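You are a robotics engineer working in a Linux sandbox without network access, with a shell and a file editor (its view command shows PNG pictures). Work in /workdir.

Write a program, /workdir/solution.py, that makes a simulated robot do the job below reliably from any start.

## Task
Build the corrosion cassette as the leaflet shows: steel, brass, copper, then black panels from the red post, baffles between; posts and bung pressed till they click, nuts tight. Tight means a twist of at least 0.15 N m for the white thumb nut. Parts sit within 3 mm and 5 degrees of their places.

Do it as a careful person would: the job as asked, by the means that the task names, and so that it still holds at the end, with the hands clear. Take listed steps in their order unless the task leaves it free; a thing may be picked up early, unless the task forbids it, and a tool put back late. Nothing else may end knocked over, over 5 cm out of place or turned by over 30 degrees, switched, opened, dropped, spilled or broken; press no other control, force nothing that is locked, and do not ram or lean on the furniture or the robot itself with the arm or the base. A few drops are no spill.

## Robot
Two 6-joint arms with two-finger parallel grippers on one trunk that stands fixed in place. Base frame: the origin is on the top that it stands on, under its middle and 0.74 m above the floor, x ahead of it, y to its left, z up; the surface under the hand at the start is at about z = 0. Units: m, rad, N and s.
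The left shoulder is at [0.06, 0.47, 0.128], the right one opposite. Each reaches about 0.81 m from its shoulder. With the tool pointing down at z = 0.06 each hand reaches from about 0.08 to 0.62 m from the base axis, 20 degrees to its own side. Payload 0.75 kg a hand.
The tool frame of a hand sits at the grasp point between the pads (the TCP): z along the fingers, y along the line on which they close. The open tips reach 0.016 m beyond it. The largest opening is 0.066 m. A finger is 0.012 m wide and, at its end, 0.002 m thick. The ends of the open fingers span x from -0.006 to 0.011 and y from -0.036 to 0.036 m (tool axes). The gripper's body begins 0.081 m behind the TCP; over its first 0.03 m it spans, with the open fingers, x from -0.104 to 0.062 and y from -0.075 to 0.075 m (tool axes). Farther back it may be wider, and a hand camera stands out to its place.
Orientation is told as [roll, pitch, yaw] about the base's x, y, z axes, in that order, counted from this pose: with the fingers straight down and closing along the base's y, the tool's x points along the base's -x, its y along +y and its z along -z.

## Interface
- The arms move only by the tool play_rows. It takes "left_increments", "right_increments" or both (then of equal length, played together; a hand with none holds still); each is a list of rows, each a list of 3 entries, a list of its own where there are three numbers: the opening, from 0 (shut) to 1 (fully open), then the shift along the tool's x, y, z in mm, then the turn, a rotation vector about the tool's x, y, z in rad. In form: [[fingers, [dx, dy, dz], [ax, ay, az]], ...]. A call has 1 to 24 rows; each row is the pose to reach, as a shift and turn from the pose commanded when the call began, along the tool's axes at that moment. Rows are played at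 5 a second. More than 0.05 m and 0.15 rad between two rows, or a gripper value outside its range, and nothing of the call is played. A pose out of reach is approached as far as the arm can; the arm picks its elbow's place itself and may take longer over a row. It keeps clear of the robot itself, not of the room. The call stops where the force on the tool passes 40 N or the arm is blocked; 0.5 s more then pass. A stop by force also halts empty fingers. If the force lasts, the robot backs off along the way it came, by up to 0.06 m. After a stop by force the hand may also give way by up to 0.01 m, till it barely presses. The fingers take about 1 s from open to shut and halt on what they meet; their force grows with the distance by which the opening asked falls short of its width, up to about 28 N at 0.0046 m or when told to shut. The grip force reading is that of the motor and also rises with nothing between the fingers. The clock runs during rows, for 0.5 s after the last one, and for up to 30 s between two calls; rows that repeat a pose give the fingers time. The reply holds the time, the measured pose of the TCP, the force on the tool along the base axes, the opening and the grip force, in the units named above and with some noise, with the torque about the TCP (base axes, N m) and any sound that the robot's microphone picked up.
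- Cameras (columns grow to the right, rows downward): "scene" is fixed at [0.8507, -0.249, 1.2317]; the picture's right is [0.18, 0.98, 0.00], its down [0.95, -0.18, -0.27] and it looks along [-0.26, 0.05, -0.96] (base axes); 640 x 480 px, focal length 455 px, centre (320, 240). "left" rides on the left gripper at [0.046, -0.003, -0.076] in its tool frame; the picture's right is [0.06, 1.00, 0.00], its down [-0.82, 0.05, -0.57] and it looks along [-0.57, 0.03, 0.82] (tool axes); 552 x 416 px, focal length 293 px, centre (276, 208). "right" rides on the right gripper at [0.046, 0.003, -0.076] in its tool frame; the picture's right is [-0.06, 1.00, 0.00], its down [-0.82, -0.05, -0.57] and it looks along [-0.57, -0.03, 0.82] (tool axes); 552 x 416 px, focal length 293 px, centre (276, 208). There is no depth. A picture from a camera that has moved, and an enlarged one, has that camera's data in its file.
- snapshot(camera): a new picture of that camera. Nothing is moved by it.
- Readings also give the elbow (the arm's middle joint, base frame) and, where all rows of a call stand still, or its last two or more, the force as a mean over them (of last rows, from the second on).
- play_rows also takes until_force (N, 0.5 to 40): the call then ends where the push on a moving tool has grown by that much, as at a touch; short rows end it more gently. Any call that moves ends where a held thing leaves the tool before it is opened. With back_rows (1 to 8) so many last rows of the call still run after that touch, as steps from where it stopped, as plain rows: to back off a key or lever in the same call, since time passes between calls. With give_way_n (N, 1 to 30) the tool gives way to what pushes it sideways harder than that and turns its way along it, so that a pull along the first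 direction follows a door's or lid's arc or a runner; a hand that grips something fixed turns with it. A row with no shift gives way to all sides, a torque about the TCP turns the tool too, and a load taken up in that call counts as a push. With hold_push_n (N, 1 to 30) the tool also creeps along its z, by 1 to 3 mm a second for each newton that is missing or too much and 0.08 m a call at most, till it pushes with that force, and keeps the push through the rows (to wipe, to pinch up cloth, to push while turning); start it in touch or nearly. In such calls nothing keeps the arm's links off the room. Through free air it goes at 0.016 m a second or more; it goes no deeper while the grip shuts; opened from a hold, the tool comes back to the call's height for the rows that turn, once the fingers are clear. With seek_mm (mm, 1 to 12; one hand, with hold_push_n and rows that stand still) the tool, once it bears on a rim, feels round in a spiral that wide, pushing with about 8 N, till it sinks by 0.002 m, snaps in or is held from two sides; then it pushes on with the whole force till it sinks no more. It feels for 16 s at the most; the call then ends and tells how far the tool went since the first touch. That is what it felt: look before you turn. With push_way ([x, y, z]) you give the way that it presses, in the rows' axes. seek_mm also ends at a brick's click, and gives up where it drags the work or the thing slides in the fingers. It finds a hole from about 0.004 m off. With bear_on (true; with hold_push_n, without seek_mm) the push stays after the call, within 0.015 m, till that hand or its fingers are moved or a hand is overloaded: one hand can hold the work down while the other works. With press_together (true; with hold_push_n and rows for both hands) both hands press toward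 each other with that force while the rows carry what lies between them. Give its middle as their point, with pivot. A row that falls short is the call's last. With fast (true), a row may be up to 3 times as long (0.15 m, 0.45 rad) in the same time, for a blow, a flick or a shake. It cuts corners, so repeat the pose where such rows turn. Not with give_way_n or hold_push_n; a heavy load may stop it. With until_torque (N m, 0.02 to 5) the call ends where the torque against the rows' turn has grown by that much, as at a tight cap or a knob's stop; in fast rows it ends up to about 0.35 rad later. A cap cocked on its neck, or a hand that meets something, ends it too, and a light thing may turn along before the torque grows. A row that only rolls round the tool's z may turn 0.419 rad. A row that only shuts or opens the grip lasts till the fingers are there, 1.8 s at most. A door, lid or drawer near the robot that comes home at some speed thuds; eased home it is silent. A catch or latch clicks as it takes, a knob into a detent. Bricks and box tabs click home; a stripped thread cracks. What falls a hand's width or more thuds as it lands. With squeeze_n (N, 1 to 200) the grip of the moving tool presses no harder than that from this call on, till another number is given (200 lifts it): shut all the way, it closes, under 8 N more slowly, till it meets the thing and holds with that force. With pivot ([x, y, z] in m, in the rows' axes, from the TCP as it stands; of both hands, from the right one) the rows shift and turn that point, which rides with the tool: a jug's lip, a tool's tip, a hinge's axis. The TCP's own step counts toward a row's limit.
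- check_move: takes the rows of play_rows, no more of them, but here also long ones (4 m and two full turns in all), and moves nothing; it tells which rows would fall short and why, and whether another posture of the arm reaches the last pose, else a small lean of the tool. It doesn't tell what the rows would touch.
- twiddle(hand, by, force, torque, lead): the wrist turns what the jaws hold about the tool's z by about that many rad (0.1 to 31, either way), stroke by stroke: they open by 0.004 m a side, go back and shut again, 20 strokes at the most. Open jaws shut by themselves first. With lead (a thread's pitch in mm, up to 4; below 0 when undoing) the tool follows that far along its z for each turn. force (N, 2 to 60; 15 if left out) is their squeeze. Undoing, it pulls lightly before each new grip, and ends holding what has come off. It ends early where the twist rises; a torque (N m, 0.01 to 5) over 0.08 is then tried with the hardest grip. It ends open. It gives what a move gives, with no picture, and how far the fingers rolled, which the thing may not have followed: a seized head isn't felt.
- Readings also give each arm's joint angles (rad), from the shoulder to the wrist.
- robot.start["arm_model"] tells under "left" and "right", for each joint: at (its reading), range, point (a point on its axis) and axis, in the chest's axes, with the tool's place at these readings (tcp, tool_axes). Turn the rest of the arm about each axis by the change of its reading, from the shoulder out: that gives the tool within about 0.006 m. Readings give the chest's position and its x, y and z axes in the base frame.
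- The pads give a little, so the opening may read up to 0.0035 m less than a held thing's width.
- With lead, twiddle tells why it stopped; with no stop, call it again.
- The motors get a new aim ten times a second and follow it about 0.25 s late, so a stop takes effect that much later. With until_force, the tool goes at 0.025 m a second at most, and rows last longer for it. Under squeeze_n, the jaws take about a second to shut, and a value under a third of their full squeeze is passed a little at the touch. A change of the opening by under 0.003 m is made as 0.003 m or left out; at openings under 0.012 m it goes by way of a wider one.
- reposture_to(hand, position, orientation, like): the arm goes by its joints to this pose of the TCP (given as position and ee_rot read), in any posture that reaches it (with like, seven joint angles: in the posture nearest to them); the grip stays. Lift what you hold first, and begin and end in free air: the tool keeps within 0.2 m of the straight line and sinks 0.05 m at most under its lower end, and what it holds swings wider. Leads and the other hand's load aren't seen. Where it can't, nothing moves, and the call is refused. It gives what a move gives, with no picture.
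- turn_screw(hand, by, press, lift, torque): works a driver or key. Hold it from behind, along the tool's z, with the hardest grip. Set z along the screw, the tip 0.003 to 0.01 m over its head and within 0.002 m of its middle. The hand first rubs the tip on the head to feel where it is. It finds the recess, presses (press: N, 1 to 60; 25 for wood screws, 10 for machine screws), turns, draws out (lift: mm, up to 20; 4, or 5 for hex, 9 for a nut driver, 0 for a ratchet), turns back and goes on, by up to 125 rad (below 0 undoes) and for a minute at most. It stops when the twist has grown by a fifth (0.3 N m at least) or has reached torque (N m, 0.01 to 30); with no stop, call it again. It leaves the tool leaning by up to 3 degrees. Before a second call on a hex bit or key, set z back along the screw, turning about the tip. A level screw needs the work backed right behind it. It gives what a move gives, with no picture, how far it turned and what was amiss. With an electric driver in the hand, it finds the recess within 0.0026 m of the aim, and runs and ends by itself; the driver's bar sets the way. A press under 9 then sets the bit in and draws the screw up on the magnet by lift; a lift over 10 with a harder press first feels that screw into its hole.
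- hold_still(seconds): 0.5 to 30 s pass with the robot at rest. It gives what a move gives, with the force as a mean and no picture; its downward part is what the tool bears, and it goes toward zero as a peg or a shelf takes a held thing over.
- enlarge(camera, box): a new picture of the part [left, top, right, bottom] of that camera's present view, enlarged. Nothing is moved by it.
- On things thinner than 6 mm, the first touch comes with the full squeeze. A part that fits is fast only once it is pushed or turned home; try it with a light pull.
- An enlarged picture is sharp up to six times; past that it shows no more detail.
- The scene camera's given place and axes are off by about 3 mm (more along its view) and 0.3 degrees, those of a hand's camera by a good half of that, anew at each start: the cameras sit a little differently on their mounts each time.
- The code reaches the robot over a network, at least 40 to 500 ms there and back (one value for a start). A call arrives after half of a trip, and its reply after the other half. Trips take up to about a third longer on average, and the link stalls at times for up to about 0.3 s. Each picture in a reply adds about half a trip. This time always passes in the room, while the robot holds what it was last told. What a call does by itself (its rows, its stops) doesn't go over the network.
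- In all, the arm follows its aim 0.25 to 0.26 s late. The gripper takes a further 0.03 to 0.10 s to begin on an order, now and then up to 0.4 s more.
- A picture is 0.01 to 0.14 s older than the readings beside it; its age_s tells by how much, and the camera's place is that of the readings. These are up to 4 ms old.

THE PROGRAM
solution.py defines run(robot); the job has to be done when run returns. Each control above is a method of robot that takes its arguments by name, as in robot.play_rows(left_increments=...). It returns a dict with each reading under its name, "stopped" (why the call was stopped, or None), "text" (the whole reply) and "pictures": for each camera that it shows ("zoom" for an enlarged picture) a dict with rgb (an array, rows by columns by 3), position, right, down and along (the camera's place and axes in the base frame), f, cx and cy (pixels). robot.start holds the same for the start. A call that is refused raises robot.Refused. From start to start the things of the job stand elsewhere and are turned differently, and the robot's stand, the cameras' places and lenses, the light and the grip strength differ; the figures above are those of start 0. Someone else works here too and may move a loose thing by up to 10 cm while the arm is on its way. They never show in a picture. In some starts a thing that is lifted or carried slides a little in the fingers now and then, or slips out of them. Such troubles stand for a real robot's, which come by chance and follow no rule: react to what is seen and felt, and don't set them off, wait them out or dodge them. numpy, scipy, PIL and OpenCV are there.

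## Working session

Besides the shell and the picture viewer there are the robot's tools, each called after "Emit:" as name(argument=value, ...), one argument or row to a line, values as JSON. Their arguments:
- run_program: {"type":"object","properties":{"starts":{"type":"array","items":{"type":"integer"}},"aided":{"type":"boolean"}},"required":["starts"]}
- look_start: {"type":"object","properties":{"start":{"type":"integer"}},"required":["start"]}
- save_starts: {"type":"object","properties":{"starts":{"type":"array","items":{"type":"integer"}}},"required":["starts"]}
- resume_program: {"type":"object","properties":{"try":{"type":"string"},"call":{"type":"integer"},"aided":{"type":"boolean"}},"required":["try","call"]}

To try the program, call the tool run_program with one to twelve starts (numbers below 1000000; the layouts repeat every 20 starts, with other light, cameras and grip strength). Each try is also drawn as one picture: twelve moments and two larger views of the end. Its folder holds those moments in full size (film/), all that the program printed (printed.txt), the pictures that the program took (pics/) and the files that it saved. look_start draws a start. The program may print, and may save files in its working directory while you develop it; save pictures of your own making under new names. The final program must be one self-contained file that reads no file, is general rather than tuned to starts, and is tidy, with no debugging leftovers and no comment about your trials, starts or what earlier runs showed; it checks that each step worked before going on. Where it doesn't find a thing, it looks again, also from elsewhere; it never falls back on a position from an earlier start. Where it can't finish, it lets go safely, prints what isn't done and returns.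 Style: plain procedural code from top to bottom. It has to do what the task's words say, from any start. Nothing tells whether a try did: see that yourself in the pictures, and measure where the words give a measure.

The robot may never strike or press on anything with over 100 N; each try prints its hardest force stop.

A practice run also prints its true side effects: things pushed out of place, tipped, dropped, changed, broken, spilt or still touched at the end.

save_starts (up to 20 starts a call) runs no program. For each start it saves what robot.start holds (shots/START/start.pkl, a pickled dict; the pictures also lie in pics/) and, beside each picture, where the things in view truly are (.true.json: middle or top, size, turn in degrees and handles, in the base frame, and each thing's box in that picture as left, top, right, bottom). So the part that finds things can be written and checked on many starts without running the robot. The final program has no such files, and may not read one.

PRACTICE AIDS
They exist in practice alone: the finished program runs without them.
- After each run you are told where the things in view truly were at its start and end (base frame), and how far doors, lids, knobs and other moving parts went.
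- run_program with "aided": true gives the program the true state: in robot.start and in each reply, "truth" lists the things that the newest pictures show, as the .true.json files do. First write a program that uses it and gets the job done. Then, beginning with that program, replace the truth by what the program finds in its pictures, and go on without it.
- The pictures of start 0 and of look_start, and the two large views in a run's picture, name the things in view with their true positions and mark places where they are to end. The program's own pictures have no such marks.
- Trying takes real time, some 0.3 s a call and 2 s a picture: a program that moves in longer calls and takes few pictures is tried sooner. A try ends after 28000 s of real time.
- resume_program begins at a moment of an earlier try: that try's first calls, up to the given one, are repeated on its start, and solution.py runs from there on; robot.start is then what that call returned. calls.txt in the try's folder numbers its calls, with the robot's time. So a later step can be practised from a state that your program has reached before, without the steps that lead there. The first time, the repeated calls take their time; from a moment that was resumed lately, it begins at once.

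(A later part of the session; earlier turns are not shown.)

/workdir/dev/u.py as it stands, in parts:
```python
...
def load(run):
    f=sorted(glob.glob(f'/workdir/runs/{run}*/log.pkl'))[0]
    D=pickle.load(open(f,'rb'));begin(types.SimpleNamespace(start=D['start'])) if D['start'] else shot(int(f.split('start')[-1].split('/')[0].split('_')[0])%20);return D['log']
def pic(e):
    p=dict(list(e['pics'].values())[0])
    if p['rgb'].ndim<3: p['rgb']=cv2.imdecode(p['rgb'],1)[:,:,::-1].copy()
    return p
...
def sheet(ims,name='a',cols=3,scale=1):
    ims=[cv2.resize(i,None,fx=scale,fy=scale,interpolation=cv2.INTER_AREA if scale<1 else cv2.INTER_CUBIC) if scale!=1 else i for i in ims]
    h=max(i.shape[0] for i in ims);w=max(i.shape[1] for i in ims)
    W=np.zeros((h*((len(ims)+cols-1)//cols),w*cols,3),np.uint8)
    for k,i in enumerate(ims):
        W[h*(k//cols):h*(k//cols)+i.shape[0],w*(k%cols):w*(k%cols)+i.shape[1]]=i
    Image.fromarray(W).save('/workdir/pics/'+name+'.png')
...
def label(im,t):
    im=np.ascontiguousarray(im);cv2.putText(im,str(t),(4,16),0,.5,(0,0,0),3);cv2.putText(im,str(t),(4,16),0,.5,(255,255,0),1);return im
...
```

```bash
cd /workdir/dev; rm -f ../pics/a.png; grep -n "^def show" -A14 u.py rp.py | head -40; cat > t52.py <<'E'
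exec(open('rp.py').read())
L=load('029_start160');ims=[label(pic(L[k])['rgb'],f'160 {k}') for k in range(540,556) if L[k]['pics']][:6]
L2=load('029_start167');ims+=[label(pic(L2[k])['rgb'],f'167 {k}') for k in range(1008,1052) if L2[k]['pics']]
sheet(ims,'a',3,0.8)
for e in L2[1015:1066]:
    if e['name']=='play_rows':
        r=e['r'];print(e['n'],len(e['args'].get('left_increments',[])),np.round(np.array(r['left_position'])*1e3,1),np.round(r['left_ee_rot'],2),r['left_wrist_force'],r['left_wrist_torque'],r['left_width'],(r['stopped'] or '')[:50])
E
python3 t52.py
```

```text
u.py:58:def show(L,ids,cols=3,scale=1,prior=False,name='a'):
u.py-59-    ims=[]
u.py-60-    for k in ids:
u.py-61-        e=L[k];v=vw(e);v['T']=np.eye(4);im=v['rgb'].copy()
u.py-62-        for f in e['fits']:
u.py-63-            if f['name'] in HANDS: continue
u.py-64-            if prior: im=overlay(v,[(form_of(f['name']),f['rel']@inv(frame_of(f['step'])))],col=(0,255,255),im=im)
u.py-65-            im=overlay(v,[(form_of(f['name']),f['rel'])],im=im)
u.py-66-        if scale!=1: im=cv2.resize(im,None,fx=scale,fy=scale,interpolation=cv2.INTER_AREA)
u.py-67-        ims.append(label(im,f"{k} {e['args']['camera']} "+' '.join(f"{f['name']}:{f['share']:.2f}" for f in e['fits'][:3])))
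u.py-68-    sheet(ims,name,cols)
u.py-69-def pics_in(L,a=0,b=10**9): return [e['n'] for e in L if e['pics'] and e['name'] in('snapshot','enlarge') and a<=e['n']<=b]
u.py-70-def at_call(run,state,L=None,k=None):
u.py-71-    """belief of a saved state, with the frames and arms as they were at call k"""
u.py-72-    S=pickle.load(open(sorted(glob.glob(f'/workdir/runs/{run}*/{state}*.pkl'))[0],'rb'))
1016 2 [453.1 165.7 126.2] [0.02 0.01 1.6 ] [4.4, -3.5, -4.7] [-0.03, -0.19, 0.0] 0.0398 
1017 3 [452.1 165.  128.9] [0.02 0.01 1.59] [12.5, -10.4, 1.2] [0.38, 0.45, 0.07] 0.0269 
1018 24 [461.6 163.3 129.1] [-0.02  0.    0.08] [0.0, 1.3, 0.6] [-0.07, -0.05, 0.13] 0.0065 stopped in row 13 (left hand): the held thing left
1019 3 [462.6 164.5 129.3] [-0.02  0.    0.08] [-0.8, 0.9, 0.3] [0.09, -0.01, -0.02] 0.0401 
1020 14 [462.2 184.2 123.8] [ 0.02 -0.01  1.59] [10.4, 2.0, 1.1] [-0.07, 0.0, -0.34] 0.0408 
1022 4 [451.9 170.3 124. ] [0.02 0.01 1.65] [16.6, -2.8, 1.2] [0.28, 0.17, -0.17] 0.0398 
1023 2 [449.7 170.  124.7] [0.02 0.01 1.65] [19.2, -4.9, 0.1] [0.35, 0.2, -0.14] 0.0396 
1024 2 [429.3 142.4 128.5] [0.02 0.03 1.59] [1.1, -2.2, -6.2] [-0.07, -0.25, 0.05] 0.0401 
1025 3 [429.6 142.4 129. ] [0.02 0.03 1.59] [1.9, -2.5, -5.0] [-0.05, -0.16, 0.01] 0.0401 
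1026 3 [437.  153.6 125.4] [0.03 0.02 1.54] [-4.2, 2.9, 1.2] [-0.24, -0.21, 0.06] 0.0401 
1027 3 [438.5 154.4 125.4] [0.02 0.02 1.47] [12.2, -9.8, -0.3] [0.18, 0.33, 0.04] 0.0401 
1028 3 [438.  153.9 126.4] [0.02 0.03 1.4 ] [4.5, -3.9, -2.9] [-0.16, -0.33, 0.01] 0.0401 
1029 3 [438.8 154.8 127.4] [0.02 0.02 1.34] [-7.3, 6.5, -4.5] [-0.28, -0.24, 0.03] 0.0401 
1030 3 [438.8 154.4 124.8] [0.02 0.02 1.26] [-3.2, 1.6, 3.2] [0.25, 0.26, 0.02] 0.0401 
1031 6 [437.6 151.5 125.4] [0.02 0.02 1.6 ] [5.3, -4.5, -2.9] [-0.26, -0.16, 0.02] 0.0401 
1032 3 [443.1 160.8 125.8] [0.02 0.01 1.62] [8.8, -7.7, -3.0] [-0.27, -0.2, 0.05] 0.0401 
1033 2 [443.2 161.1 126.2] [0.02 0.01 1.62] [7.8, -8.1, -2.9] [-0.12, 0.04, 0.02] 0.0401 
1034 3 [441.1 161.6 126.8] [0.02 0.01 1.61] [-6.3, 3.3, -2.2] [-0.24, -0.26, 0.01] 0.0233 
1035 3 [444.9 166.8 127.1] [0.02 0.   1.53] [-19.0, 15.8, 0.1] [-0.23, -0.23, -0.11] 0.0154 
1036 3 [445.8 167.4 126.9] [0.02 0.   1.48] [-16.7, 13.2, 2.4] [-0.12, -0.38, -0.03] 0.0142 
1037 3 [448.  170.1 127.3] [0.02 0.   1.41] [-8.6, 6.9, -3.2] [-0.28, -0.24, -0.01] 0.0 stopped in row 3 (left hand): the held thing left 
1038 3 [449.1 169.7 127. ] [0.02 0.01 1.34] [-2.5, 3.9, 8.7] [0.15, 0.35, -0.03] 0.0 
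1039 3 [450.  169.3 127. ] [0.02 0.01 1.27] [-11.2, 12.3, 2.0] [0.05, 0.07, -0.02] 0.0 
1040 3 [447.9 162.9 125.5] [0.01 0.02 1.26] [-3.5, 2.0, 2.0] [0.26, 0.24, -0.01] 0.0401 
1041 6 [446.7 164.6 123.7] [0.02 0.01 1.61] [14.1, -11.9, -0.3] [-0.15, -0.15, 0.0] 0.0401 
1042 2 [446.7 165.6 125.8] [0.02 0.01 1.62] [2.0, -2.1, -6.2] [-0.32, -0.24, -0.02] 0.0401 
1043 3 [449.8 169.9 128.7] [0.01 0.01 1.63] [1.7, -0.4, -5.8] [-0.05, -0.23, 0.02] 0.0 
1044 24 [454.1 165.2 127.8] [-0.01 -0.01 -1.38] [6.1, -1.9, -3.8] [-0.27, -0.23, 0.03] 0.0 
1045 3 [454.3 164.8 127.9] [-0.01 -0.01 -1.51] [-8.1, 11.7, 1.7] [-0.07, -0.33, -0.01] 0.0 
1046 3 [446.4 153.3 125.7] [-0.02 -0.02 -1.53] [-2.1, 1.8, 2.4] [0.12, 0.0, -0.02] 0.0401 
1047 24 [447.7 161.  125.9] [0.01 0.02 1.48] [13.4, -9.8, -1.1] [-0.18, -0.11, 0.02] 0.0401 
1048 3 [447.  162.  125.5] [0.02 0.01 1.61] [12.7, -10.9, -0.7] [-0.14, -0.13, -0.03] 0.0401 
1050 2 [446.2 150.1 122.6] [0.02 0.04 1.61] [-9.9, 8.5, -1.9] [0.31, 0.24, -0.07] 0.0401 
1051 2 [448.1 152.2 123.9] [0.02 0.04 1.62] [-2.9, 2.1, -3.4] [-0.29, -0.25, 0.04] 0.0401 
1052 2 [448.  153.2 123.2] [0.02 0.04 1.61] [15.0, -13.4, 1.4] [0.14, 0.32, -0.02] 0.0401 
1053 3 [447.9 153.4 123.4] [0.02 0.04 1.61] [14.6, -11.6, 2.0] [0.13, 0.32, -0.02] 0.0401 
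1054 3 [448.8 153.2 123.5] [0.02 0.04 1.54] [-12.3, 9.2, -3.5] [-0.28, -0.24, 0.03] 0.0401 
1055 3 [448.8 153.  123.3] [0.02 0.03 1.48] [-8.5, 7.9, -2.4] [-0.23, -0.16, 0.05] 0.0401 
1056 3 [448.2 153.  122.7] [0.02 0.04 1.4 ] [7.2, -6.2, 1.7] [0.06, -0.04, 0.04] 0.0401 
1057 3 [448.5 153.3 123.3] [0.02 0.04 1.33] [-12.0, 9.4, -3.5] [-0.22, -0.24, 0.04] 0.0401 
1058 3 [448.7 153.2 123. ] [0.01 0.04 1.26] [-12.2, 8.7, -2.7] [-0.17, -0.2, 0.04] 0.0401 
1059 6 [448.  153.4 123.5] [0.02 0.03 1.61] [14.3, -11.9, 0.2] [0.13, 0.29, -0.02] 0.0401 
1060 3 [447.1 152.7 123.8] [0.02 0.03 1.61] [3.6, -3.5, 0.1] [-0.02, 0.33, -0.03] 0.0266 
1061 3 [448.1 152.4 123.8] [0.02 0.03 1.55] [-1.6, -0.5, 4.5] [0.24, 0.29, 0.09] 0.0264 
1062 3 [448.3 152.6 123.8] [0.02 0.03 1.48] [12.5, -12.0, -0.2] [0.23, 0.31, 0.12] 0.0259 
1063 3 [448.4 153.3 123.9] [0.02 0.04 1.44] [-11.5, 6.5, 0.3] [-0.08, -0.12, 0.27] 0.0259 
1064 3 [449.1 153.3 123.8] [0.01 0.04 1.36] [-13.4, 9.4, -0.6] [-0.24, -0.3, 0.36] 0.0259 
1065 3 [448.9 153.5 123.9] [0.02 0.04 1.36] [-7.4, 4.9, -3.9] [-0.25, -0.19, 0.0] 0.0398 
```

View /workdir/pics/a.png

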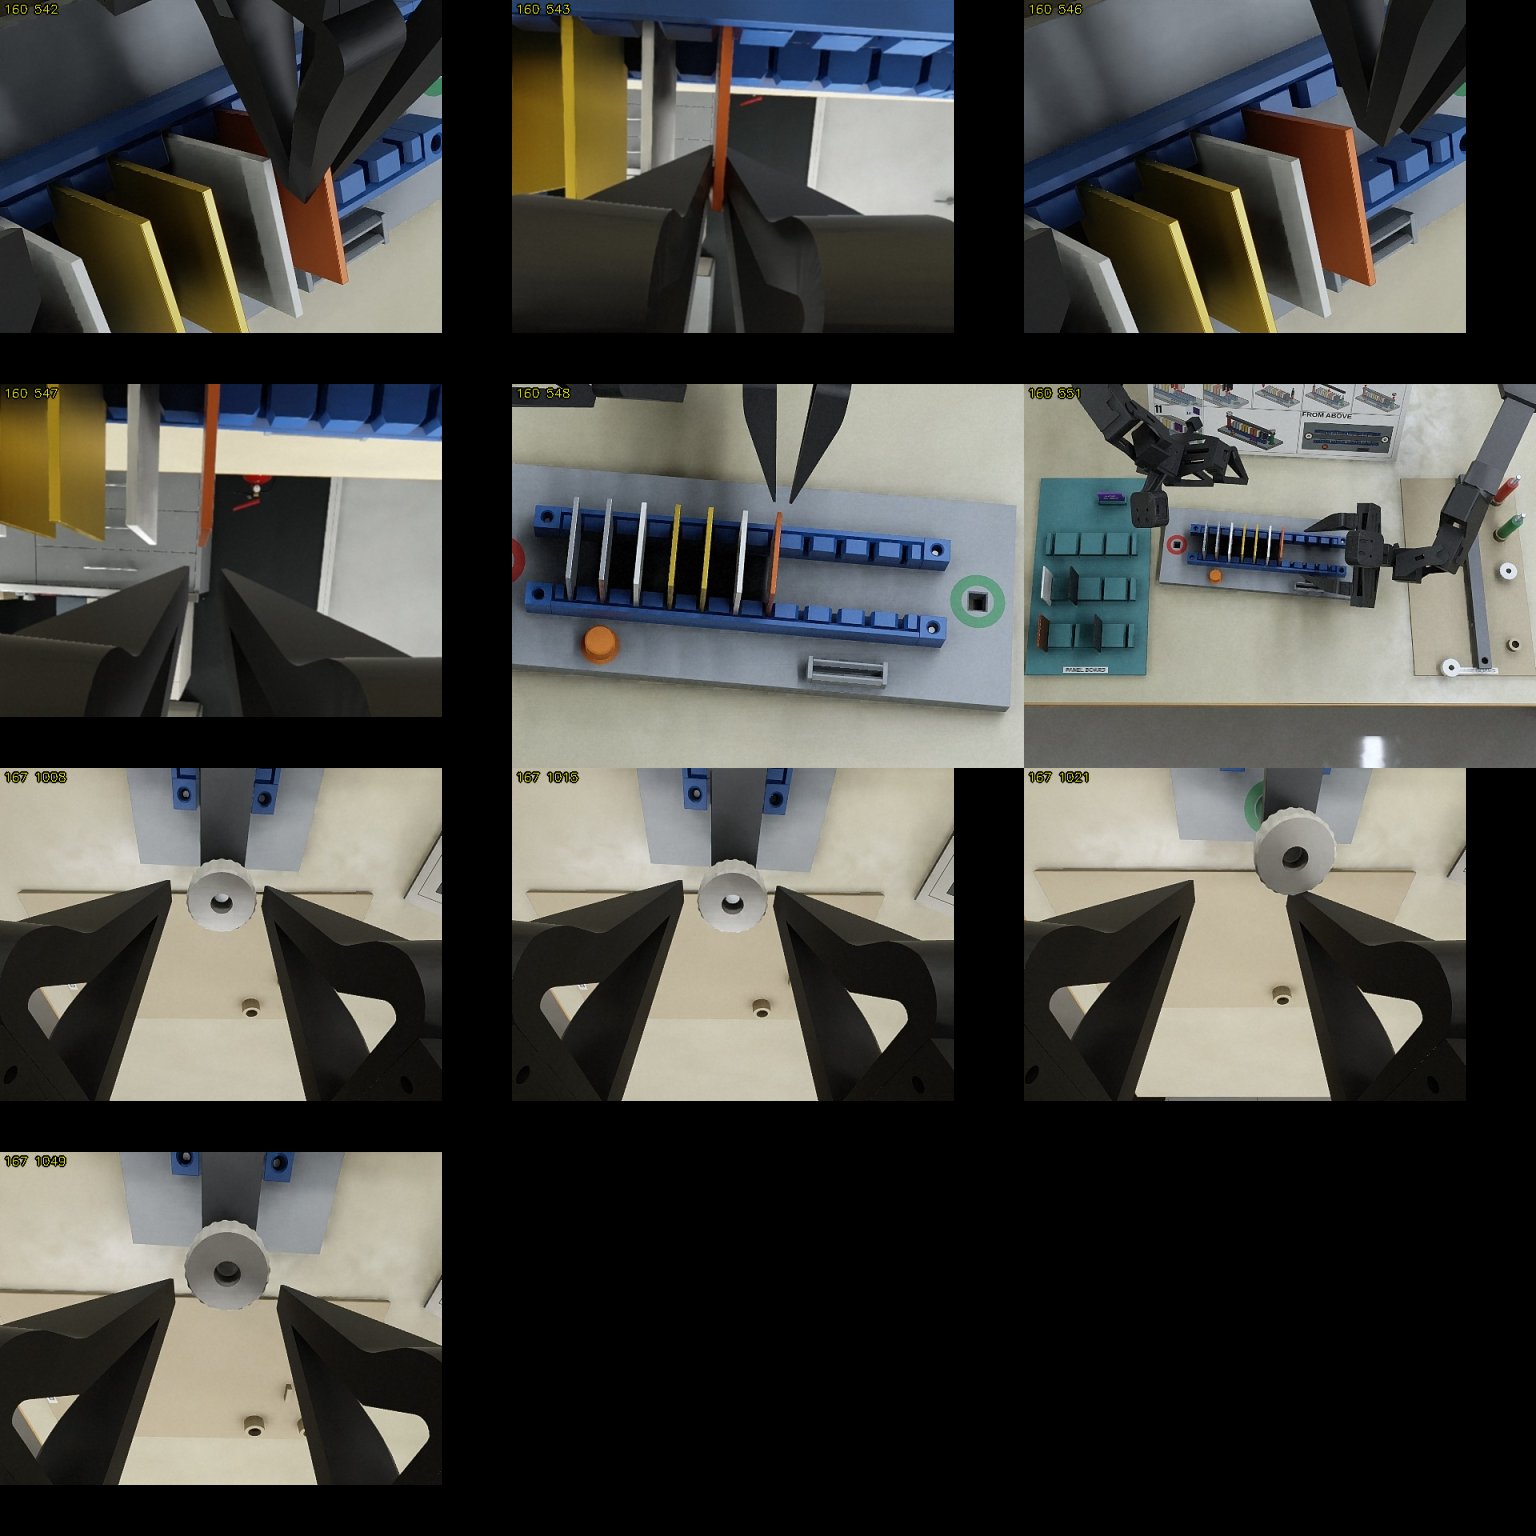

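```bash
cd /workdir/dev; cat p7_look.py; awk '/^\[54[4-9]\]/' ../runs/029_start160/log.txt; grep -h "STOP.*torque grew\|STOP.*left the tool\|< twist_taken\|\] stroke" ../runs/02[2-9]*/log.txt | cut -c1-75 | sed 's/stopped in//; s/the commanded.*//' | awk '/stroke/{printf "\n%s %s %s-%s: ",$3,$4,$5,$6;next}/STOP/{printf "%s%s ", ($0~/torque/?"T":"L"),$4;next}{printf "(%s) ",$4}'
```

```text
# ---------------------------------------------------------------- measuring with the cameras

def plain_view(camera):
    """The whole field of a camera as it stands, without taking a picture."""
    picture = LINK["first pictures"][camera]
    return dict(rgb=picture["rgb"], T=where(camera + " lens"), f=picture["f"],
                centre=np.array([picture["cx"], picture["cy"]]) - 0.5)


def take_picture(camera, corners=None):
    """A new picture, enlarged to hold the given pixels of the whole field."""
    size = np.array(plain_view(camera)["rgb"].shape[1::-1])
    low, high = (0 * size, size) if corners is None else (corners.min(0).clip(0, size), corners.max(0).clip(0, size))
    half = max(1 / 6, ((high - low) / size).max()) * size / 2
    if half[0] > 0.45 * size[0]:
        picture = call("snapshot", camera=camera)["pictures"][camera]
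    else:
        middle = np.clip((low + high) / 2, half, size - half)
        edges = np.rint(np.r_[middle - half, middle + half]).astype(int).tolist()
        picture = call("enlarge", camera=camera, box=edges)["pictures"]["zoom"]
    creep = np.eye(4) if camera == "scene" else inv(ARM[camera]["read"] @ ARM[camera]["mount"]) @ camera_frame(picture)
    return dict(view_of(picture, where(camera + " lens") @ creep), camera=camera, creep=creep)


def picture_of(camera, points, margin=0.012):
    around = (points[:, None] + margin * np.r_[np.eye(3), -np.eye(3)]).reshape(-1, 3)
    return take_picture(camera, project(plain_view(camera), around))


def screens_for(camera, but):
    """All that may hide something from a camera."""
    out = things(but)
    for hand in HANDS:
        out += finger_things(hand) if hand == camera else arm_things(hand)
    return out


def group_of(name):
    """A thing's own shape with the parts that sit fast on it."""
    names = [other for other, node in NODES.items() if node["parent"] == name and node.get("fast")]
    return [name] + names, [(NODES[name]["form"], np.eye(4))] + [(NODES[n]["form"], NODES[n]["T"]) for n in names]


def refresh(view):
    """Give a view the place of its camera as it is now believed to be."""
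    view["T"] = where(view["camera"] + " lens") @ view["creep"]
    return view


def try_fit(name, view, spread=0, parts=None, screens=None):
    """Fit a thing to a picture without believing it yet."""
    lens = refresh(view)["camera"] + " lens"
    names, parts = ([name], parts) if parts else group_of(name)
    prior = 2 * spread_against(name, lens) + doubt(0.5, 0.2) + spread
    screens = screens_for(view["camera"], names) if screens is None else screens
    T, information, share, count = fit([view], parts, where(name), prior, screens)
    step = step_of(inv(where(name)) @ T)
    return dict(name=name, lens=lens, T=T, step=step, information=information, share=share, count=count,
                pull=(information + np.linalg.inv(prior)) @ step)


def believe(found, floor=doubt(0.12, 0.08)):
    """Take a fit into the belief; no picture is trusted to better than about a tenth of a millimetre."""
    soften = np.linalg.inv(np.eye(6) + found["information"] @ floor)
    learn(sway_against(found["name"], found["lens"]), soften @ found["information"], soften @ found["pull"])


def measure(name, view, least=None, stray=None):
    """Measure a thing in a picture: True if it is there, False if not, None if it is out of sight.

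    If it fits badly where it should be, it is looked for as far off as it may have strayed or the arm may have bent."""
    bent = 5 * FLEX * (view["camera"] in HANDS and NODES[name]["parent"] != view["camera"])
    found = try_fit(name, view)
    least = least or (0.5 if NODES[name]["form"] is NUT else 0.7)
    if found["count"] < 25:
        return None
    for size in (0.1, 1) if stray is not None else ():
        if found["share"] < least + 0.15:
            farther = try_fit(name, view, size * (stray + bent))
            better = farther["share"] > max(least, found["share"]) + 0.06 + 4 / found["count"]
            if better and farther["count"] > 0.5 * found["count"]:
                loosen(name, size * stray)
                loosen(view["camera"] if bent.any() else name, size * bent)
                found = farther
    if found["share"] >= least:
        believe(found)
    return found["share"] >= least


def corners_of(name):
    return apply(where(name), NODES[name]["form"]["corners"])


def learn_lens(hand):
    """The open fingertips show where the lens sits on its hand."""
    parts = [(form, inv(where(hand)) @ T) for form, T in finger_things(hand, FINGERTIPS)]
    found = try_fit(hand, take_picture(hand), parts=parts, screens=[])
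    if found["share"] > 0.75:
        believe(found)


def sight(hand, tool, groups, screens):
    """How much of each group of points a hand's camera would see from a tool frame; the worst seen counts most."""
    view = dict(plain_view(hand), T=tool @ NODES[hand + " lens"]["T"])
    own = [(form, tool @ inv(where(hand)) @ T) for form, T in finger_things(hand)]
    points = np.concatenate(groups)
    seen = inside(view, project(view, points), 15) & ((points - view["T"][:3, 3]) @ view["T"][:3, 2] > 0.03)
    seen[seen] = ~hidden(points[seen], view["T"][:3, 3], own, 3 * MM)
    seen[seen] = ~hidden(points[seen], view["T"][:3, 3], screens)
    shares = [part.mean() for part in np.split(seen, np.cumsum([len(group) for group in groups])[:-1])]
    return (np.min(shares) + np.mean(shares)) / 2


def aim_camera(hand, groups, distance, liking, but=(), content=0.0):
    """Bring a hand's camera to where it sees the groups of points well, from a direction that it likes.

    It stays where it is if that costs less than it is content with, or about as little as any other place."""
    count, target = 5000, np.mean([group.mean(0) for group in groups], 0)
    ways = unit(RANDOM.normal(size=(count, 3)))
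    ways[:, 2] = np.abs(ways[:, 2])
    sideways = unit(np.cross(ways, RANDOM.normal(size=(count, 3))))
    R = np.stack([sideways, np.cross(-ways, sideways), -ways], -1) @ about(X, RANDOM.uniform(-0.4, 0.05, count))
    cameras = frame(R, target + ways * distance * RANDOM.uniform(0.8, 2, (count, 1)))
    tools = np.r_[where(hand)[None], cameras @ inv(NODES[hand + " lens"]["T"])]
    q = joints_to(hand, tools)
    eyes = (tools @ NODES[hand + " lens"]["T"])[:, :3, 3] - target
    costs = 0.5 * strain(q) + 3 * np.abs(np.log(np.linalg.norm(eyes, axis=1) / distance)) + liking(unit(eyes))
    costs[1:] += 0.7 + 0.3 * np.linalg.norm(q[1:] - q[0], axis=1)
    order = np.r_[0, np.argsort(costs[1:])[:900] + 1]
    order = order[np.isfinite(costs[order])]
    screens, best = things(but) + arm_things(OTHER[hand]), (np.inf, None)
    for batch in np.array_split(order, 45):
        if len(batch) and costs[batch].min() < best[0]:
            for k in batch[room_for(hand, q[batch]) > np.where(batch, 30 * MM, 20 * MM)]:
                cost = costs[k] + 8 * (1 - sight(hand, tools[k], groups, screens)) if costs[k] < best[0] else np.inf
                best = min(best, (cost - 100 * (k == 0 and cost < content), k), key=lambda pair: pair[0])
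    if best[1]:
        travel(hand, q[best[1]], False)
    return best[1] is not None
[544]   fit left base True 0.85 350 [-0.2, 0.9, 0.0] [-0.2, 0.1, -0.6]
[544]   fit left panel 7 True 0.99 104 [0.2, -0.6, 0.5] [-0.8, 0.1, 0.9]
[544] < lower True [-0.6, -0.3, -0.4] 1.0 tilt 65 bend 1.20
[547]   fit right base True 0.88 335 [-0.3, 0.3, 0.7] [0.0, 0.3, 0.1]
[547]   fit right panel 7 True 1.0 204 [-0.3, 0.9, 1.8] [0.6, -0.3, -1.3]
[548]   fit left base True 0.85 350 [0.4, -0.1, 0.4] [0.3, 0.0, -0.0]
[548]   STRAY from 0.81
[548]   fit left panel 7 True 0.95 86 [-0.1, -0.6, -2.8] [-7.5, -0.5, 2.7]
[549]   fit scene base True 0.89 350 [-0.1, 0.1, -0.3] [0.1, -0.1, 0.2]
[549]   STRAY from 0.7
[549]   fit scene panel 7 True 0.87 85 [2.2, 2.1, -0.2] [-3.1, -0.6, -2.3]
[549] < insert None [0.6, 7.4, -4.2] 10.9
[549] > take left panel 7  0.05 
[549] > close_in left panel 7  0.05

right 0 720-540: T4 (0.33) 
left 45 650-580: (0.07) (0.04) (0.09) (0.09) (0.04) (0.05) (0.08) (0.05) (0.05) (0.09) (0.05) (0.02) (0.15) (0.07) (0.03) T7 (0.39) 
right 30 690-610: T3 (0.39) 
left 0 720-540: T3 (0.32) 
right 0 720-540: T3 (0.39) 
left 15 660-510: T3 (0.36) 
right 30 370-250: T3 (0.33) 
left 30 660-530: T16 (0.37) L6 
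right 0 720-540: T3 (0.37) 
right 30 380-310: T6 (0.36) 
right 30 370-250: T4 (0.35) 
left 30 650-540: T15 (0.36) L7 L6 L8 L7 L6 
right 15 380-240: T3 (0.34) 
right 30 380-240: T21 (0.29) L7 L7 
right 0 720-540: T11 (0.33) 
left 30 660-540: T4 (0.29) 
right 0 720-540: T3 (0.31) 
left 45 650-580: T4 (0.23) 
right 30 690-600: T4 (0.33) 
left 0 720-540: T14 (0.25) 
right 15 390-240: T14 (0.32) 
left 0 720-540: L13 L3 (-0.04) (0.32) 
```

```bash
cd /workdir/dev; cat p5_rows.py p9d_run.py
```

```text
# ---------------------------------------------------------------- moving along given joint angles

FULL_OPENING = 0.066
POSTURE_SAG = np.array([1.5, 4, 4, 2, 3, 2]) * 1e-3
STIFFNESS = np.array([60, 240, 280, 38, 100, 12])
AIM_NOISE = doubt(0.55, 0.13)


class Trouble(Exception):
    """A step did not work out as planned."""


def begin_drive(hand):
    """The aim leads each joint by a sag under its load, a friction band and a part that depends on the posture."""
    arm = ARM[hand]
    arm["lag"] = np.r_[0, -2.7, -2, -10, 0, 0, 2, 6.5, 7, 2, 2.5, 3, np.zeros(6)] * 1e-3
    spread = np.r_[np.zeros(6), 0.1, 0.6, 0.8, 6, 8, 8, 0.7, 1.5, 2, 0.7, 0.8, 0.8] * 1e-3
    arm["lag spread"] = np.diag(np.r_[spread, POSTURE_SAG] ** 2)
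    lose_aim(hand)


def lose_aim(hand):
    arm = ARM[hand]
    arm["lead"] = np.zeros(6)
    arm["aim"] = tool_at(hand, arm["q"] + lag_terms(hand, arm["q"], arm["lead"]) @ arm["lag"])
    arm["lag spread"][:6], arm["lag spread"][:, :6] = 0, 0
    arm["lag spread"][:6, :6] = adjoint(arm["aim"]) @ doubt(5, 0.6) @ adjoint(arm["aim"]).T


def lag_terms(hand, q, lead):
    T, elbow, wrist, _ = chain(hand, q)
    J, load = joint_motions(hand, q), np.zeros(6)
    for weight, point, count in ((6, (ARM[hand]["shoulder"] + 2 * elbow) / 3, 2), (9, (elbow + wrist) / 2, 3),
                                 (8, apply(T, [-0.01, 0, -0.125]), 6)):
        load[:count] -= weight * J[:, :count].T @ np.r_[Z, np.cross(point, Z)]
    return np.c_[np.diag(load), np.diag(lead * (1 + 0.14 * abs(load[1]) * np.eye(6)[1])), np.eye(6)]


def learn_lag(hand, began, free):
    """After a move: where each joint stands in its friction band and, in free air, what its lag really is."""
    arm = ARM[hand]
    q, P = arm["q"], arm["lag spread"]
    keep = np.exp(-np.linalg.norm(q - began) / 1.2) * 0.99
    arm["lag"][12:] *= keep
    P[18:] *= keep
    P[:, 18:] *= keep
    P[18:, 18:] += np.diag((1 - keep ** 2) * POSTURE_SAG ** 2)
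    lag = joints_for(hand, arm["aim"]) - q
    sag = lag_terms(hand, q, np.zeros(6)) @ arm["lag"]
    band = lag_terms(hand, q, np.ones(6)) @ arm["lag"] - sag
    slid = (np.abs(q - began) > 0.003) & ((q - began) * arm["lead"] > 0)
    arm["lead"] = np.where(slid, np.sign(q - began), np.clip((lag - sag) / band, -1, 1))
    if free and q[2] > 0.25:
        back = np.linalg.inv(joint_motions(hand, q))
        H = np.c_[-back, lag_terms(hand, q, arm["lead"])]
        noise = back @ adjoint(arm["aim"])
        noise = noise @ AIM_NOISE @ noise.T + np.diag(np.where(np.abs(arm["lead"]) < 1, 1.0, 0.2) ** 2 * band ** 2)
        gain = P @ H.T @ np.linalg.inv(H @ P @ H.T + noise)
        change = gain @ (lag - H[:, 6:] @ arm["lag"])
        arm["aim"] = frame_of(change[:6]) @ arm["aim"]
        arm["lag"] += change[6:]
        arm["lag"][6:12] = np.maximum(arm["lag"][6:12], 1e-3)
        P -= gain @ H @ P


def grips_well(hand, width):
    return max(width - 5 * MM, 0.4 * MM) < ARM[hand]["width"] < width + 1.3 * MM


def check_grips():
    """A hand whose fingers have come closer than its part is wide has lost it."""
    for hand, arm in ARM.items():
        if arm["holds"] and arm["width"] < max(0.4 * MM, 0.7 * NODES[arm["holds"]]["width"] - 3 * MM):
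            name, arm["holds"] = arm["holds"], None
            attach(name, None)
            NODES[name]["known"] = False
            raise Trouble(f"the {name} has slipped out of the {hand} hand")


def play(hand, path, free=True, **options):
    """Play one row for each set of true joint angles, aiming past sag and friction. Tells why it stopped, if it did."""
    arm = ARM[hand]
    goals = list(np.array(path) - NODES[hand + " joints"]["offsets"])
    while goals:
        at, began, aim, rows = arm["q"], arm["q"], arm["aim"], []
        while goals and len(rows) < 24:
            moving = np.abs(goals[0] - at) > 0.5e-3
            arm["lead"] = np.where(moving, np.sign(goals[0] - at), arm["lead"] * bool(rows))
            at = np.where(moving, goals[0], at)
            way = step_of(inv(aim) @ tool_at(hand, at + lag_terms(hand, at, arm["lead"]) @ arm["lag"]))
            length = max(np.linalg.norm(way[:3]) / 0.047, np.linalg.norm(way[3:]) / 0.14)
            aim = aim @ frame_of(way / np.ceil(max(length, 1)))
            goals = goals[int(length <= 1):]
            step = step_of(inv(arm["aim"]) @ aim)
            rows.append([arm["opening"] / FULL_OPENING, (step[:3] / MM).tolist(), step[3:].tolist()])
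        stopped = call("play_rows", **{hand + "_increments": rows}, **options)["stopped"]
        if stopped:
            lose_aim(hand)
        else:
            arm["aim"] = aim
            learn_lag(hand, began, free and not goals)
        check_grips()
        if stopped:
            return stopped
    return None


def joints_to(hand, T):
    """The true joint angles that bring the true tool to T."""
    return joints_for(hand, T @ inv(NODES[hand]["T"]))


def in_rows(hand, corners, pace=1.0):
    """Joint angles for rows along straight joint-space lines through the corners, eased at both ends."""
    fine = np.concatenate([np.linspace(a, b, 60, endpoint=False) for a, b in zip(corners, corners[1:])] + [corners[-1:]])
    tools = tool_at(hand, fine)
    shifts = np.linalg.norm(np.diff(tools[:, :3, 3], axis=0), axis=1) / 0.03
    turns = np.linalg.norm(rotvec(np.swapaxes(tools[:-1, :3, :3], 1, 2) @ tools[1:, :3, :3]), axis=1) / 0.1
    effort = np.r_[0, np.cumsum(np.maximum(np.maximum(shifts, turns), np.abs(np.diff(fine, axis=0)).max(1) / 0.14))] / pace
    count = int(np.ceil(effort[-1])) + 2
    steps = np.minimum(1, np.minimum(np.arange(1, count + 1) / 2.5, np.arange(count - 1, -1, -1) / 3) + 0.02)
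    marks = np.cumsum(steps) / steps.sum() * effort[-1]
    return np.stack([np.interp(marks, effort, column) for column in fine.T], 1)


def line_to(hand, T, step=0.01):
    """Joint angles for rows along a straight line from where the tool is, with a row of rest at the end."""
    here = where(hand)
    way = step_of(inv(here) @ T)
    count = int(max(np.linalg.norm(way[:3]) / step, np.linalg.norm(way[3:]) / 0.08)) + 1
    return joints_to(hand, np.array([between(here, T, min(1, (k + 1) / count)) for k in range(count + 1)]))


def miss_of(hand, T):
    step = step_of(inv(where(hand)) @ T)
    return max(np.linalg.norm(step[:3]), 0.08 * np.linalg.norm(step[3:]))


def settle(hand, T, within=1.0 * MM, tries=6):
    """Go straight to T in free air and correct until the readings agree."""
    for _ in range(tries):
        if miss_of(hand, T) < within or play(hand, line_to(hand, T)):
            break
    return miss_of(hand, T)


def lean_for(hand, point, force, torque=np.zeros(3)):
    """By how much each soft joint must be aimed past its place to bear on a point with a force and a torque."""
    return joint_motions(hand, joints(hand)).T @ np.r_[force, torque + np.cross(point, force)] / STIFFNESS


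def set_fingers(hand, opening, squeeze=200):
    ARM[hand]["opening"] = float(np.clip(opening, 0, FULL_OPENING))
    row = [ARM[hand]["opening"] / FULL_OPENING, [0, 0, 0], [0, 0, 0]]
    return call("play_rows", **{hand + "_increments": [row] * 3}, squeeze_n=squeeze)


# ---------------------------------------------------------------- the job

MOST_MISHAPS, PATIENCE = 7, 1500


def steps():
    """The leaflet's steps in their order: the colour and kind of each part, and its place on the base."""
    return ([("orange", "bung", shift(-80, -48, 18)), ("blue", "rail", shift(0, -24, 18)),
             ("blue", "rail", shift(0, 24, 18) @ frame(turn(Z, 180)))]
            + [(colour, "panel", shift(x, 0, 26)) for colour, x in zip(PANEL_ORDER, SLOTS)]
            + [("red", "post", shift(-148, 0, 18)), ("green", "post", shift(148, 0, 18)), ("grey", "keeper", shift(0, 0, 87))]
            + [("white", "nut", shift(x, 0, 99)) for x in (-148, 148)] + [("purple", "tag", shift(70, -52, 18))])


def parts_left(colour=None, kind=None):
    return [name for name, node in NODES.items() if node.get("colour") and not node.get("done")
            and (kind is None or node["colour"] == colour and node["kind"] is KINDS[kind])]


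def do_step(colour, kind, goal):
    names = [name for name in parts_left(colour, kind) if is_known(name)]
    if not names:
        raise Trouble(f"no {colour} {kind} is to be seen")
    name = bring(names, moved(goal, THREAD * Z) if kind == "nut" else goal)
    if kind == "nut":
        screw_down(name, goal)
    seat = frame(NODES[name]["place"][:3, :3], goal[:3, 3])
    set_node(name, seat, doubt(0.3, 0.5), "base", fast=kind in ("rail", "post"), done=True)


def draw_back():
    """Bring both arms up out of the work and to rest, with what they hold."""
    for hand in HANDS:
        if not ARM[hand]["holds"]:
            set_fingers(hand, max(ARM[hand]["opening"], ARM[hand]["width"] + SLACK))
    map_room()
    for hand in sorted(HANDS, key=lambda hand: bool(ARM[hand]["holds"])):
        if room_for(hand, joints(hand)[None])[0] < 10 * MM:
            (lift if ARM[hand]["holds"] else back_off)(hand)
        way = joints(hand) - np.outer([0, 0.2], np.eye(6)[1])
        if where(hand)[2, 3] < 0.16 and shortfall(hand, way) < 5 * MM:
            play(hand, in_rows(hand, way))
        rest(hand)


def take_stock_again():
    """After a mishap, see what has moved and find it again."""
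    draw_back()
    view = survey()
    for name in filter(is_known, FIXTURES):
        after_contact(name)
        NODES[name]["known"] = measure(name, crop(view, corners_of(name)), 0.6, may_have_slid(name)) is not False
    if not find_fixtures(view) and not is_known("base"):
        raise Trouble("the base cannot be seen")
    for name in filter(is_known, parts_left()):
        if NODES[name]["parent"] not in HANDS:
            share = 0.6 if NODES[name]["parent"] is None else 0.4
            NODES[name]["known"] = measure(name, crop(view, corners_of(name)), share) is not False
    for name in parts_left():
        if not is_known(name):
            NODES[name].pop("place", None)
            find_again(name, view)
    map_room()


def let_go_safely():
    """Lay down what the hands still hold, and leave the arms clear of the work."""
    for hand in 2 * HANDS:
        name = ARM[hand]["holds"]
        if name:
            map_room()
            spots = free_spots(dict(NODES[name]["kind"], steady=3))
            spots = spots[:, None] @ NODES[name]["kind"]["turns"]
            cost, at = least(tool_costs(hand, tool_for(name, spots), NODES[name]["width"] + GAPE))
            if np.isfinite(cost):
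                set_down(name, spots[at])
    draw_back()


def parts_amiss():
    """The parts that were put in their places, but that a last look from above does not find there."""
    view = picture_of("scene", apply(where("base"), patch((-170, 170), (-64, 64), (0, 120))))
    measure_fixtures(view)
    return [f"{node['colour']} {kind}" for name, node in NODES.items() for kind in KINDS
            if node.get("done") and node["kind"] is KINDS[kind] and measure(name, view, 0.35) is False]


def clock():
    return LINK["reply"]["time_s"]


def run(robot):
    begin(robot)
    left, mishaps, reason = steps(), 0, None
    failures = (Trouble, robot.Refused, ValueError)
    try:
        take_stock()
    except failures as trouble:
        reason, mishaps = trouble, MOST_MISHAPS
    began = clock()
    while left and mishaps < MOST_MISHAPS and clock() < began + PATIENCE:
        try:
            if mishaps:
                take_stock_again()
            do_step(*left[0])
            left, mishaps, began = left[1:], 0, clock()
        except failures as trouble:
            reason, mishaps = trouble, mishaps + 1
            for name in parts_left(*left[0][:2]):
                NODES[name]["misses"] = 0.7 * mishaps
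    try:
        let_go_safely()
    except failures as trouble:
        print(f"The arms are not back at rest, as {trouble}.")
    if left:
        print(f"Stopped, as {reason}. Not done:", ", ".join(f"{colour} {kind}" for colour, kind, _ in left))
    else:
        amiss = parts_amiss()
        print("Not seen in place at the end: " + ", ".join(amiss) if amiss else "The cassette is built.")
```

```bash
cd /workdir/dev; for r in 160 161 164 167; do echo == $r; awk '/\] > /{ctx=$3" "$4} /STRAY/{s=$4; getline; printf "%s from %s -> %s\n", ctx, s, $0}' ../runs/029_start$r/log.txt | sed 's/  */ /g' | cut -c1-150; done; awk '/^\[61[2-9]\]|^\[62[0-9]\]|^\[63[0-9]\]/' ../runs/029_start160/log.txt | cut -c1-120
```

```text
== 160
lower panel from 0.81 -> [548] fit left panel 7 True 0.95 86 [-0.1, -0.6, -2.8] [-7.5, -0.5, 2.7]
lower panel from 0.7 -> [549] fit scene panel 7 True 0.87 85 [2.2, 2.1, -0.2] [-3.1, -0.6, -2.3]
close_in left from 0.27 -> [553] fit left panel 7 True 1.0 181 [-0.2, -2.5, 3.3] [10.9, 1.8, -1.3]
insert panel from 0.73 -> [616] fit left panel 8 True 0.86 163 [3.3, -1.1, -0.3] [-4.2, -1.9, 0.1]
insert panel from 0.72 -> [617] fit scene panel 8 True 0.94 108 [-2.7, -0.2, -0.5] [4.0, 2.0, -0.7]
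hand_over panel from 0.85 -> [715] fit right panel 5 True 0.97 243 [-0.9, 2.9, -2.5] [3.3, 0.2, -0.1]
insert panel from 0.52 -> [734] fit left panel 5 True 0.86 153 [3.3, -1.0, -0.6] [-0.8, -1.3, 0.2]
close_in left from 0.75 -> [804] fit left base True 0.85 222 [-1.2, 1.7, 1.4] [0.1, 0.4, -0.7]
lower nut from 0.76 -> [1162] fit left keeper True 0.9 157 [0.6, -0.5, -0.4] [0.1, 0.4, -0.1]
insert tag from 0.76 -> [1343] fit left tag True 1.0 106 [0.0, -0.4, -0.4] [0.0, 0.6, 1.5]
== 161
close_in left from 0.7 -> [46] fit left board True 0.79 239 [2.6, -21.6, -7.2] [-1.9, 0.1, -0.8]
bear_down right from 0.57 -> [92] fit right bung True 0.92 64 [0.3, 0.5, -0.6] [-0.6, 0.3, -0.2]
close_in right from 0.76 -> [162] fit right rail 2 True 0.84 350 [0.6, -0.3, -0.6] [0.1, -0.3, 0.0]
close_in right from 0.81 -> [405] fit right panel 8 True 0.94 201 [-1.2, -5.7, -2.4] [-2.1, 1.0, -0.2]
close_in left from 0.77 -> [417] fit left panel 8 True 0.99 236 [0.1, 8.9, -0.4] [5.2, -0.9, 0.4]
lower panel from 0.69 -> [452] fit left panel 8 True 0.95 188 [-0.9, 2.7, -7.0] [-0.3, -0.9, 0.1]
close_in left from 0.77 -> [468] fit left panel 4 True 0.89 251 [-1.5, -6.1, -2.2] [-1.4, 0.1, -0.3]
close_in right from 0.78 -> [504] fit right panel 10 True 0.88 252 [-0.1, -1.1, -0.3] [-0.2, 0.1, -0.7]
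bear_down left from 0.55 -> [674] fit left green post True 0.95 225 [-0.5, 3.0, 1.0] [4.7, 2.0, 0.0]
close_in right from 0.74 -> [690] fit right base True 0.83 350 [-0.5, -0.2, 0.2] [-0.4, -0.1, 0.3]
set_down nut from 0.83 -> [738] fit left base True 0.97 78 [-4.7, -2.9, -0.3] [-0.5, 0.5, -0.8]
lower nut from 0.79 -> [772] fit right base True 0.94 113 [0.5, 3.6, 2.7] [0.7, -0.3, 0.8]
insert nut from 0.67 -> [924] fit left base True 0.83 46 [-1.0, -0.5, 0.7] [0.1, -0.4, -0.3]
screw_down nut from 0.19 -> [1008] fit left keeper True 0.95 254 [1.5, -2.4, -3.6] [-0.4, 0.0, 0.1]
screw_down nut from 0.33 -> [1114] fit left base True 0.95 71 [-0.4, 2.0, -0.1] [0.1, 0.1, -0.2]
== 164
bear_down right from 0.81 -> [104] fit right bung True 0.91 140 [0.1, -0.0, 1.5] [-1.0, -0.8, 0.8]
close_in right from 0.74 -> [370] fit right panel 4 True 0.97 188 [0.4, 7.6, 4.5] [1.5, -0.0, 0.0]
close_in right from 0.79 -> [375] fit right panel 4 True 0.95 219 [0.6, -6.6, -2.9] [-1.7, -0.5, 0.5]
close_in right from 0.79 -> [481] fit right panel 0 True 0.96 94 [-1.3, 3.1, 0.4] [3.3, 0.8, -0.1]
bear_down left from 0.31 -> [786] fit left green post True 0.88 254 [-1.5, 0.8, 2.2] [-2.7, -2.2, 0.0]
lower nut from 0.52 -> [877] fit right nut 2 True 0.73 309 [-1.7, -0.6, 0.5] [2.0, -1.5, -0.0]
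screw_down nut from 0.85 -> [891] fit right keeper True 0.96 148 [-0.8, 1.2, 0.1] [-0.2, 0.4, -0.2]
close_in right from 0.81 -> [1229] fit right base True 0.91 208 [-7.0, 4.1, -0.1] [-0.3, 0.9, -0.4]
== 167
close_in left from 0.67 -> [49] fit left bung True 0.96 199 [0.6, -5.8, 0.5] [-9.0, -0.4, 0.0]
twist_taken left from 0.32 -> [1050] fit left base True 0.93 237 [-15.6, 0.1, 4.0] [0.1, 1.5, -0.1]
lower tag from 0.71 -> [1108] fit right base True 0.85 86 [0.6, -0.8, -0.5] [1.8, -0.9, 0.5]
[612]   fit scene base True 0.9 350 [0.1, 0.1, -0.1] [0.1, 0.0, 0.0]
[612]   fit scene board True 0.94 350 [-0.0, -0.1, 0.1] [0.1, 0.0, 0.0]
[612]   fit scene rack True 0.88 350 [-0.0, -0.2, 0.1] [0.0, 0.1, -0.1]
[615]   fit right base True 0.9 350 [-2.1, -0.9, 2.7] [0.4, 0.8, -0.1]
[615]   fit right panel 8 True 0.99 172 [-2.5, -0.6, -2.3] [0.4, 2.2, -0.0]
[616]   fit left base True 0.83 335 [0.2, 1.6, -0.8] [0.7, 0.1, -0.3]
[616]   STRAY from 0.73
[616]   fit left panel 8 True 0.86 163 [3.3, -1.1, -0.3] [-4.2, -1.9, 0.1]
[617]   fit scene base True 0.93 350 [-0.0, 0.2, -0.1] [0.2, 0.1, 0.0]
[617]   STRAY from 0.72
[617]   fit scene panel 8 True 0.94 108 [-2.7, -0.2, -0.5] [4.0, 2.0, -0.7]
[620]   fit right base True 0.9 350 [-0.2, -0.1, 0.2] [0.3, 0.3, -0.1]
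[620]   fit right panel 8 True 1.0 125 [-0.6, 1.3, 0.9] [0.3, -0.0, 0.3]
[621]   fit left base True 0.77 350 [0.2, -0.5, -0.2] [-0.1, -0.1, 0.1]
[621]   fit left panel 8 True 0.9 172 [0.9, 0.0, 1.1] [-0.3, -0.1, 0.3]
[621] > lower panel 8  
[627]   fit right base True 0.86 350 [-0.0, 0.2, 0.8] [0.1, 0.3, -0.1]
[627]   fit right panel 8 True 1.0 110 [-1.9, 0.3, 0.1] [0.2, 1.1, 0.2]
[628]   fit left base True 0.82 350 [0.2, -0.1, -0.5] [0.0, -0.1, 0.2]
[628]   fit left panel 8 True 0.91 162 [1.4, -0.1, -0.1] [-0.3, -1.4, -0.0]
[630] < lower False [1.7, 2.9, 19.8] 0.3 tilt 45 bend 1.07
[635]   fit right base True 0.91 350 [-0.0, 0.3, 0.6] [0.3, 0.1, 0.0]
[635]   fit right panel 8 True 1.0 119 [-0.4, -0.5, -0.7] [-0.0, 0.2, 0.0]
[636]   fit left base True 0.83 350 [0.2, 0.4, -0.3] [0.1, -0.1, 0.1]
[636]   fit left panel 8 True 0.94 169 [0.1, -0.3, 0.2] [-0.2, -0.1, -0.1]
[636] > lower panel 8  
```

```bash
cd /workdir/dev; cat p5z_kinds.py; grep -n "look(" p*.py; cat ed.py
```

```text
# ---------------------------------------------------------------- how each kind of part can lie and be held

def grips_at(sites, closings, width, tilts, way=-Z, beyond=8, cost=0.0):
    """Tool frames in a part's frame: pads on a site, closing along a line, tilted about that line."""
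    out = []
    for site in sites:
        for y in closings:
            for tilt in tilts:
                z = turn(y, tilt) @ way
                G = frame(np.c_[np.cross(y, z), y, z], np.array(site) * MM) @ shift(-3, 0, beyond - 16)
                out.append((G, width * MM, cost + (min(abs(tilt), 180 - abs(tilt)) / 60) ** 2))
    return out


def rim_grips(sites, closings, width, way):
    """Grips with the very fingertips on two edges of a plate, for when it lies on its face."""
    return grips_at(sites, closings, width, range(-60, 61, 20), way, 1.5, width / 6)


def kind_of(form, symmetry, rolls, depth, crown, grips, drop=0, steady=0, clicks=False, flips=()):
    """A kind of part. It may lie in any of the rolls and can be set down in the first few, as many as are steady.

    It goes into its place by depth, may be let go short of that by drop, and can be pushed on at its crown."""
    points = skin(form, 7)
    grips = [g for g in grips if gap_to(GRIPPER, apply(inv(g[0]), points)).min() > 6 * MM]
    frames, widths, costs = (np.array(column) for column in zip(*grips))
    low, high = points.min(0), points.max(0)
    hull = np.r_[form["corners"][ConvexHull(form["corners"]).vertices], points[RANDOM.permutation(len(points))[:40]]]
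    spins = range(0, 360, 5) if symmetry > 2 else (0, 180) if flips else [0]
    alike = np.array([turn(Z, spin) @ turn(Y, flip) for spin in spins for flip in flips or [0]])
    return dict(form=form, skin=points, hull=hull, middle=(low + high) / 2, size=(high - low).max() / 2,
                alike=frame(alike, (low + high) / 2) @ frame(p=-(low + high) / 2),
                turns=frame(about(Z, np.arange(symmetry) * 2 * np.pi / symmetry)),
                rests=np.array([frame(turn(axis, degrees)) for axis, degrees in rolls]),
                depth=depth * MM, crown=shift(*crown), drop=drop * MM, steady=steady, clicks=clicks,
                grips=frames, widths=widths, costs=costs)


TILTS = range(-60, 61, 15)
STEEP = range(-90, 91, 15)
UPRIGHT, ON_SIDE, ON_OTHER_SIDE, ON_HEAD = ((X, degrees) for degrees in (0, 90, -90, 180))
KINDS = dict(
    bung=kind_of(BUNG, 24, (ON_SIDE, ON_HEAD, UPRIGHT), 9, (0, 0, 16),
                 grips_at([(0, 0, 9)], [Y], 18, range(-150, 151, 15), beyond=4)
                 + grips_at([(0, 0, 9)], [Y], 18, range(-150, 151, 15), beyond=2, cost=1.5)
                 + grips_at([(0, 0, 3.5)], [Z, -Z], 25, [0], X, 2.5, 3), steady=2, clicks=True),
    rail=kind_of(RAIL, 1, (UPRIGHT, ON_SIDE, ON_OTHER_SIDE, ON_HEAD), 14, (10, 0, 22), [
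        grip for x, cost in ((10, 0), (30, 2)) for sites in [[(-x, 0, 13), (x, 0, 13)]] for grip in
        grips_at(sites, [Y, -Y], 14, [*TILTS, 150, 180, -150], cost=cost)
        + [g for way in (Y, -Y) for g in grips_at(np.subtract(sites, [0, 0, 2]), [Z, -Z], 22, (-30, 0, 30), way, 4, cost + 2)]]),
    panel=kind_of(PANEL, 2, ((Y, 90),), 14, (0, 0, 60), grips_at([(0, 0, 50)], [X], 3, TILTS)
                  + grips_at([(0, -13, 50), (0, 13, 50)], [X], 3, STEEP, cost=0.3)
                  + grips_at([(0, 18, 30), (0, 18, 10)], [X], 3, range(-150, -29, 30), cost=4)
                  + grips_at([(0, 0, 50)], [Y], 50, range(-90, 91, 30), beyond=7, cost=6)
                  + rim_grips([(0, 0, z) for z in (10, 30, 50)], [Y], 50, X)
                  + rim_grips([(0, y, 30) for y in (-15, 0, 15)], [Z], 60, X), flips=(0, 180)),
    post=kind_of(POST, 4, (ON_SIDE, UPRIGHT), 13, (0, 0, 69), [
        grip for z, cost in ((58, 0), (40, 0.5), (22, 1)) for grip in
        grips_at([(0, 0, z)], [turn(Z, a) @ Y for a in (0, 30, 60)], 18, range(-120, 121, 15), beyond=7, cost=cost)],
        clicks=True),
    keeper=kind_of(KEEPER, 2, (UPRIGHT, ON_SIDE), 26, (0, 0, 12), [
        grip for x, cost in ((0, 0), (15, 0.7), (30, 2.5)) for sites in [[(-x, 0, 7.5), (x, 0, 7.5)]] for grip in
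        grips_at(sites, [Y], 20, TILTS, beyond=6.5, cost=cost)
        + [g for way in (Y, -Y) for g in grips_at(np.subtract(sites, [0, 0, 1.5]), [Z], 12, (-30, 0, 30), way, 6, cost + 2)]],
        drop=4, flips=(0, 180)),
    nut=kind_of(NUT, 24, (UPRIGHT, ON_HEAD, ON_SIDE), 6.5, (0, 0, 21),
                grips_at([(0, 0, 14.5)], [Y], 27.4, range(-180, 180, 15), beyond=6), steady=3),
    tag=kind_of(TAG, 1, (ON_SIDE, ON_OTHER_SIDE), 14, (0, 0, 42),
                grips_at([(x, 0, 35) for x in (-12, 0, 12)], [Y, -Y], 3, STEEP, beyond=6)
                + grips_at([(x, 0, 38) for x in (-16.5, -5.5, 5.5, 16.5)], [Y, -Y], 3, np.linspace(-86, 86, 24),
                           beyond=3.5, cost=1)
                + grips_at([(0, 0, 35)], [X, -X], 40, (-15, 0, 15), beyond=6, cost=0.5)
                + [grip for way in (Y, -Y) for closings, width in (([X, -X], 40), ([Z, -Z], 42))
                   for grip in rim_grips([(0, 0, 21)], closings, width, way)], drop=7, flips=(0, 90, 180, 270)))
p9b_handle.py:64:def look(camera, names, points):
p9b_handle.py:141:    return look(NODES[name]["parent"], [name], corners_of(name))[0]
p9b_handle.py:228:    seen = [look(hand, names, points) for hand in hands]
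p9b_handle.py:230:        seen.append(look("scene", names, points))
p9b_handle.py:257:            look(OTHER[hand], ["base", name], np.r_[corners_of(name), apply(where(name), patch((-35, 35), (-35, 35), [0]))])
p9c_nuts.py:67:        if look(hand, ["base", "keeper", name], apply(where(name), patch((-45, 45), (-45, 45), (0, 21))))[-1] is False:
def sub(f,*pairs):
    s=open(f).read()
    for a,b in zip(pairs[::2],pairs[1::2]):
        assert s.count(a)==1,(f,a,s.count(a));s=s.replace(a,b)
    open(f,'w').write(s)
def func(f,name,new):
    s=open(f).read();a=s.index('def '+name+'(');b=s.find('\n\n\n',a);b=len(s.rstrip()) if b<0 else b
    open(f,'w').write(s[:a]+new.strip('\n')+s[b:])
```

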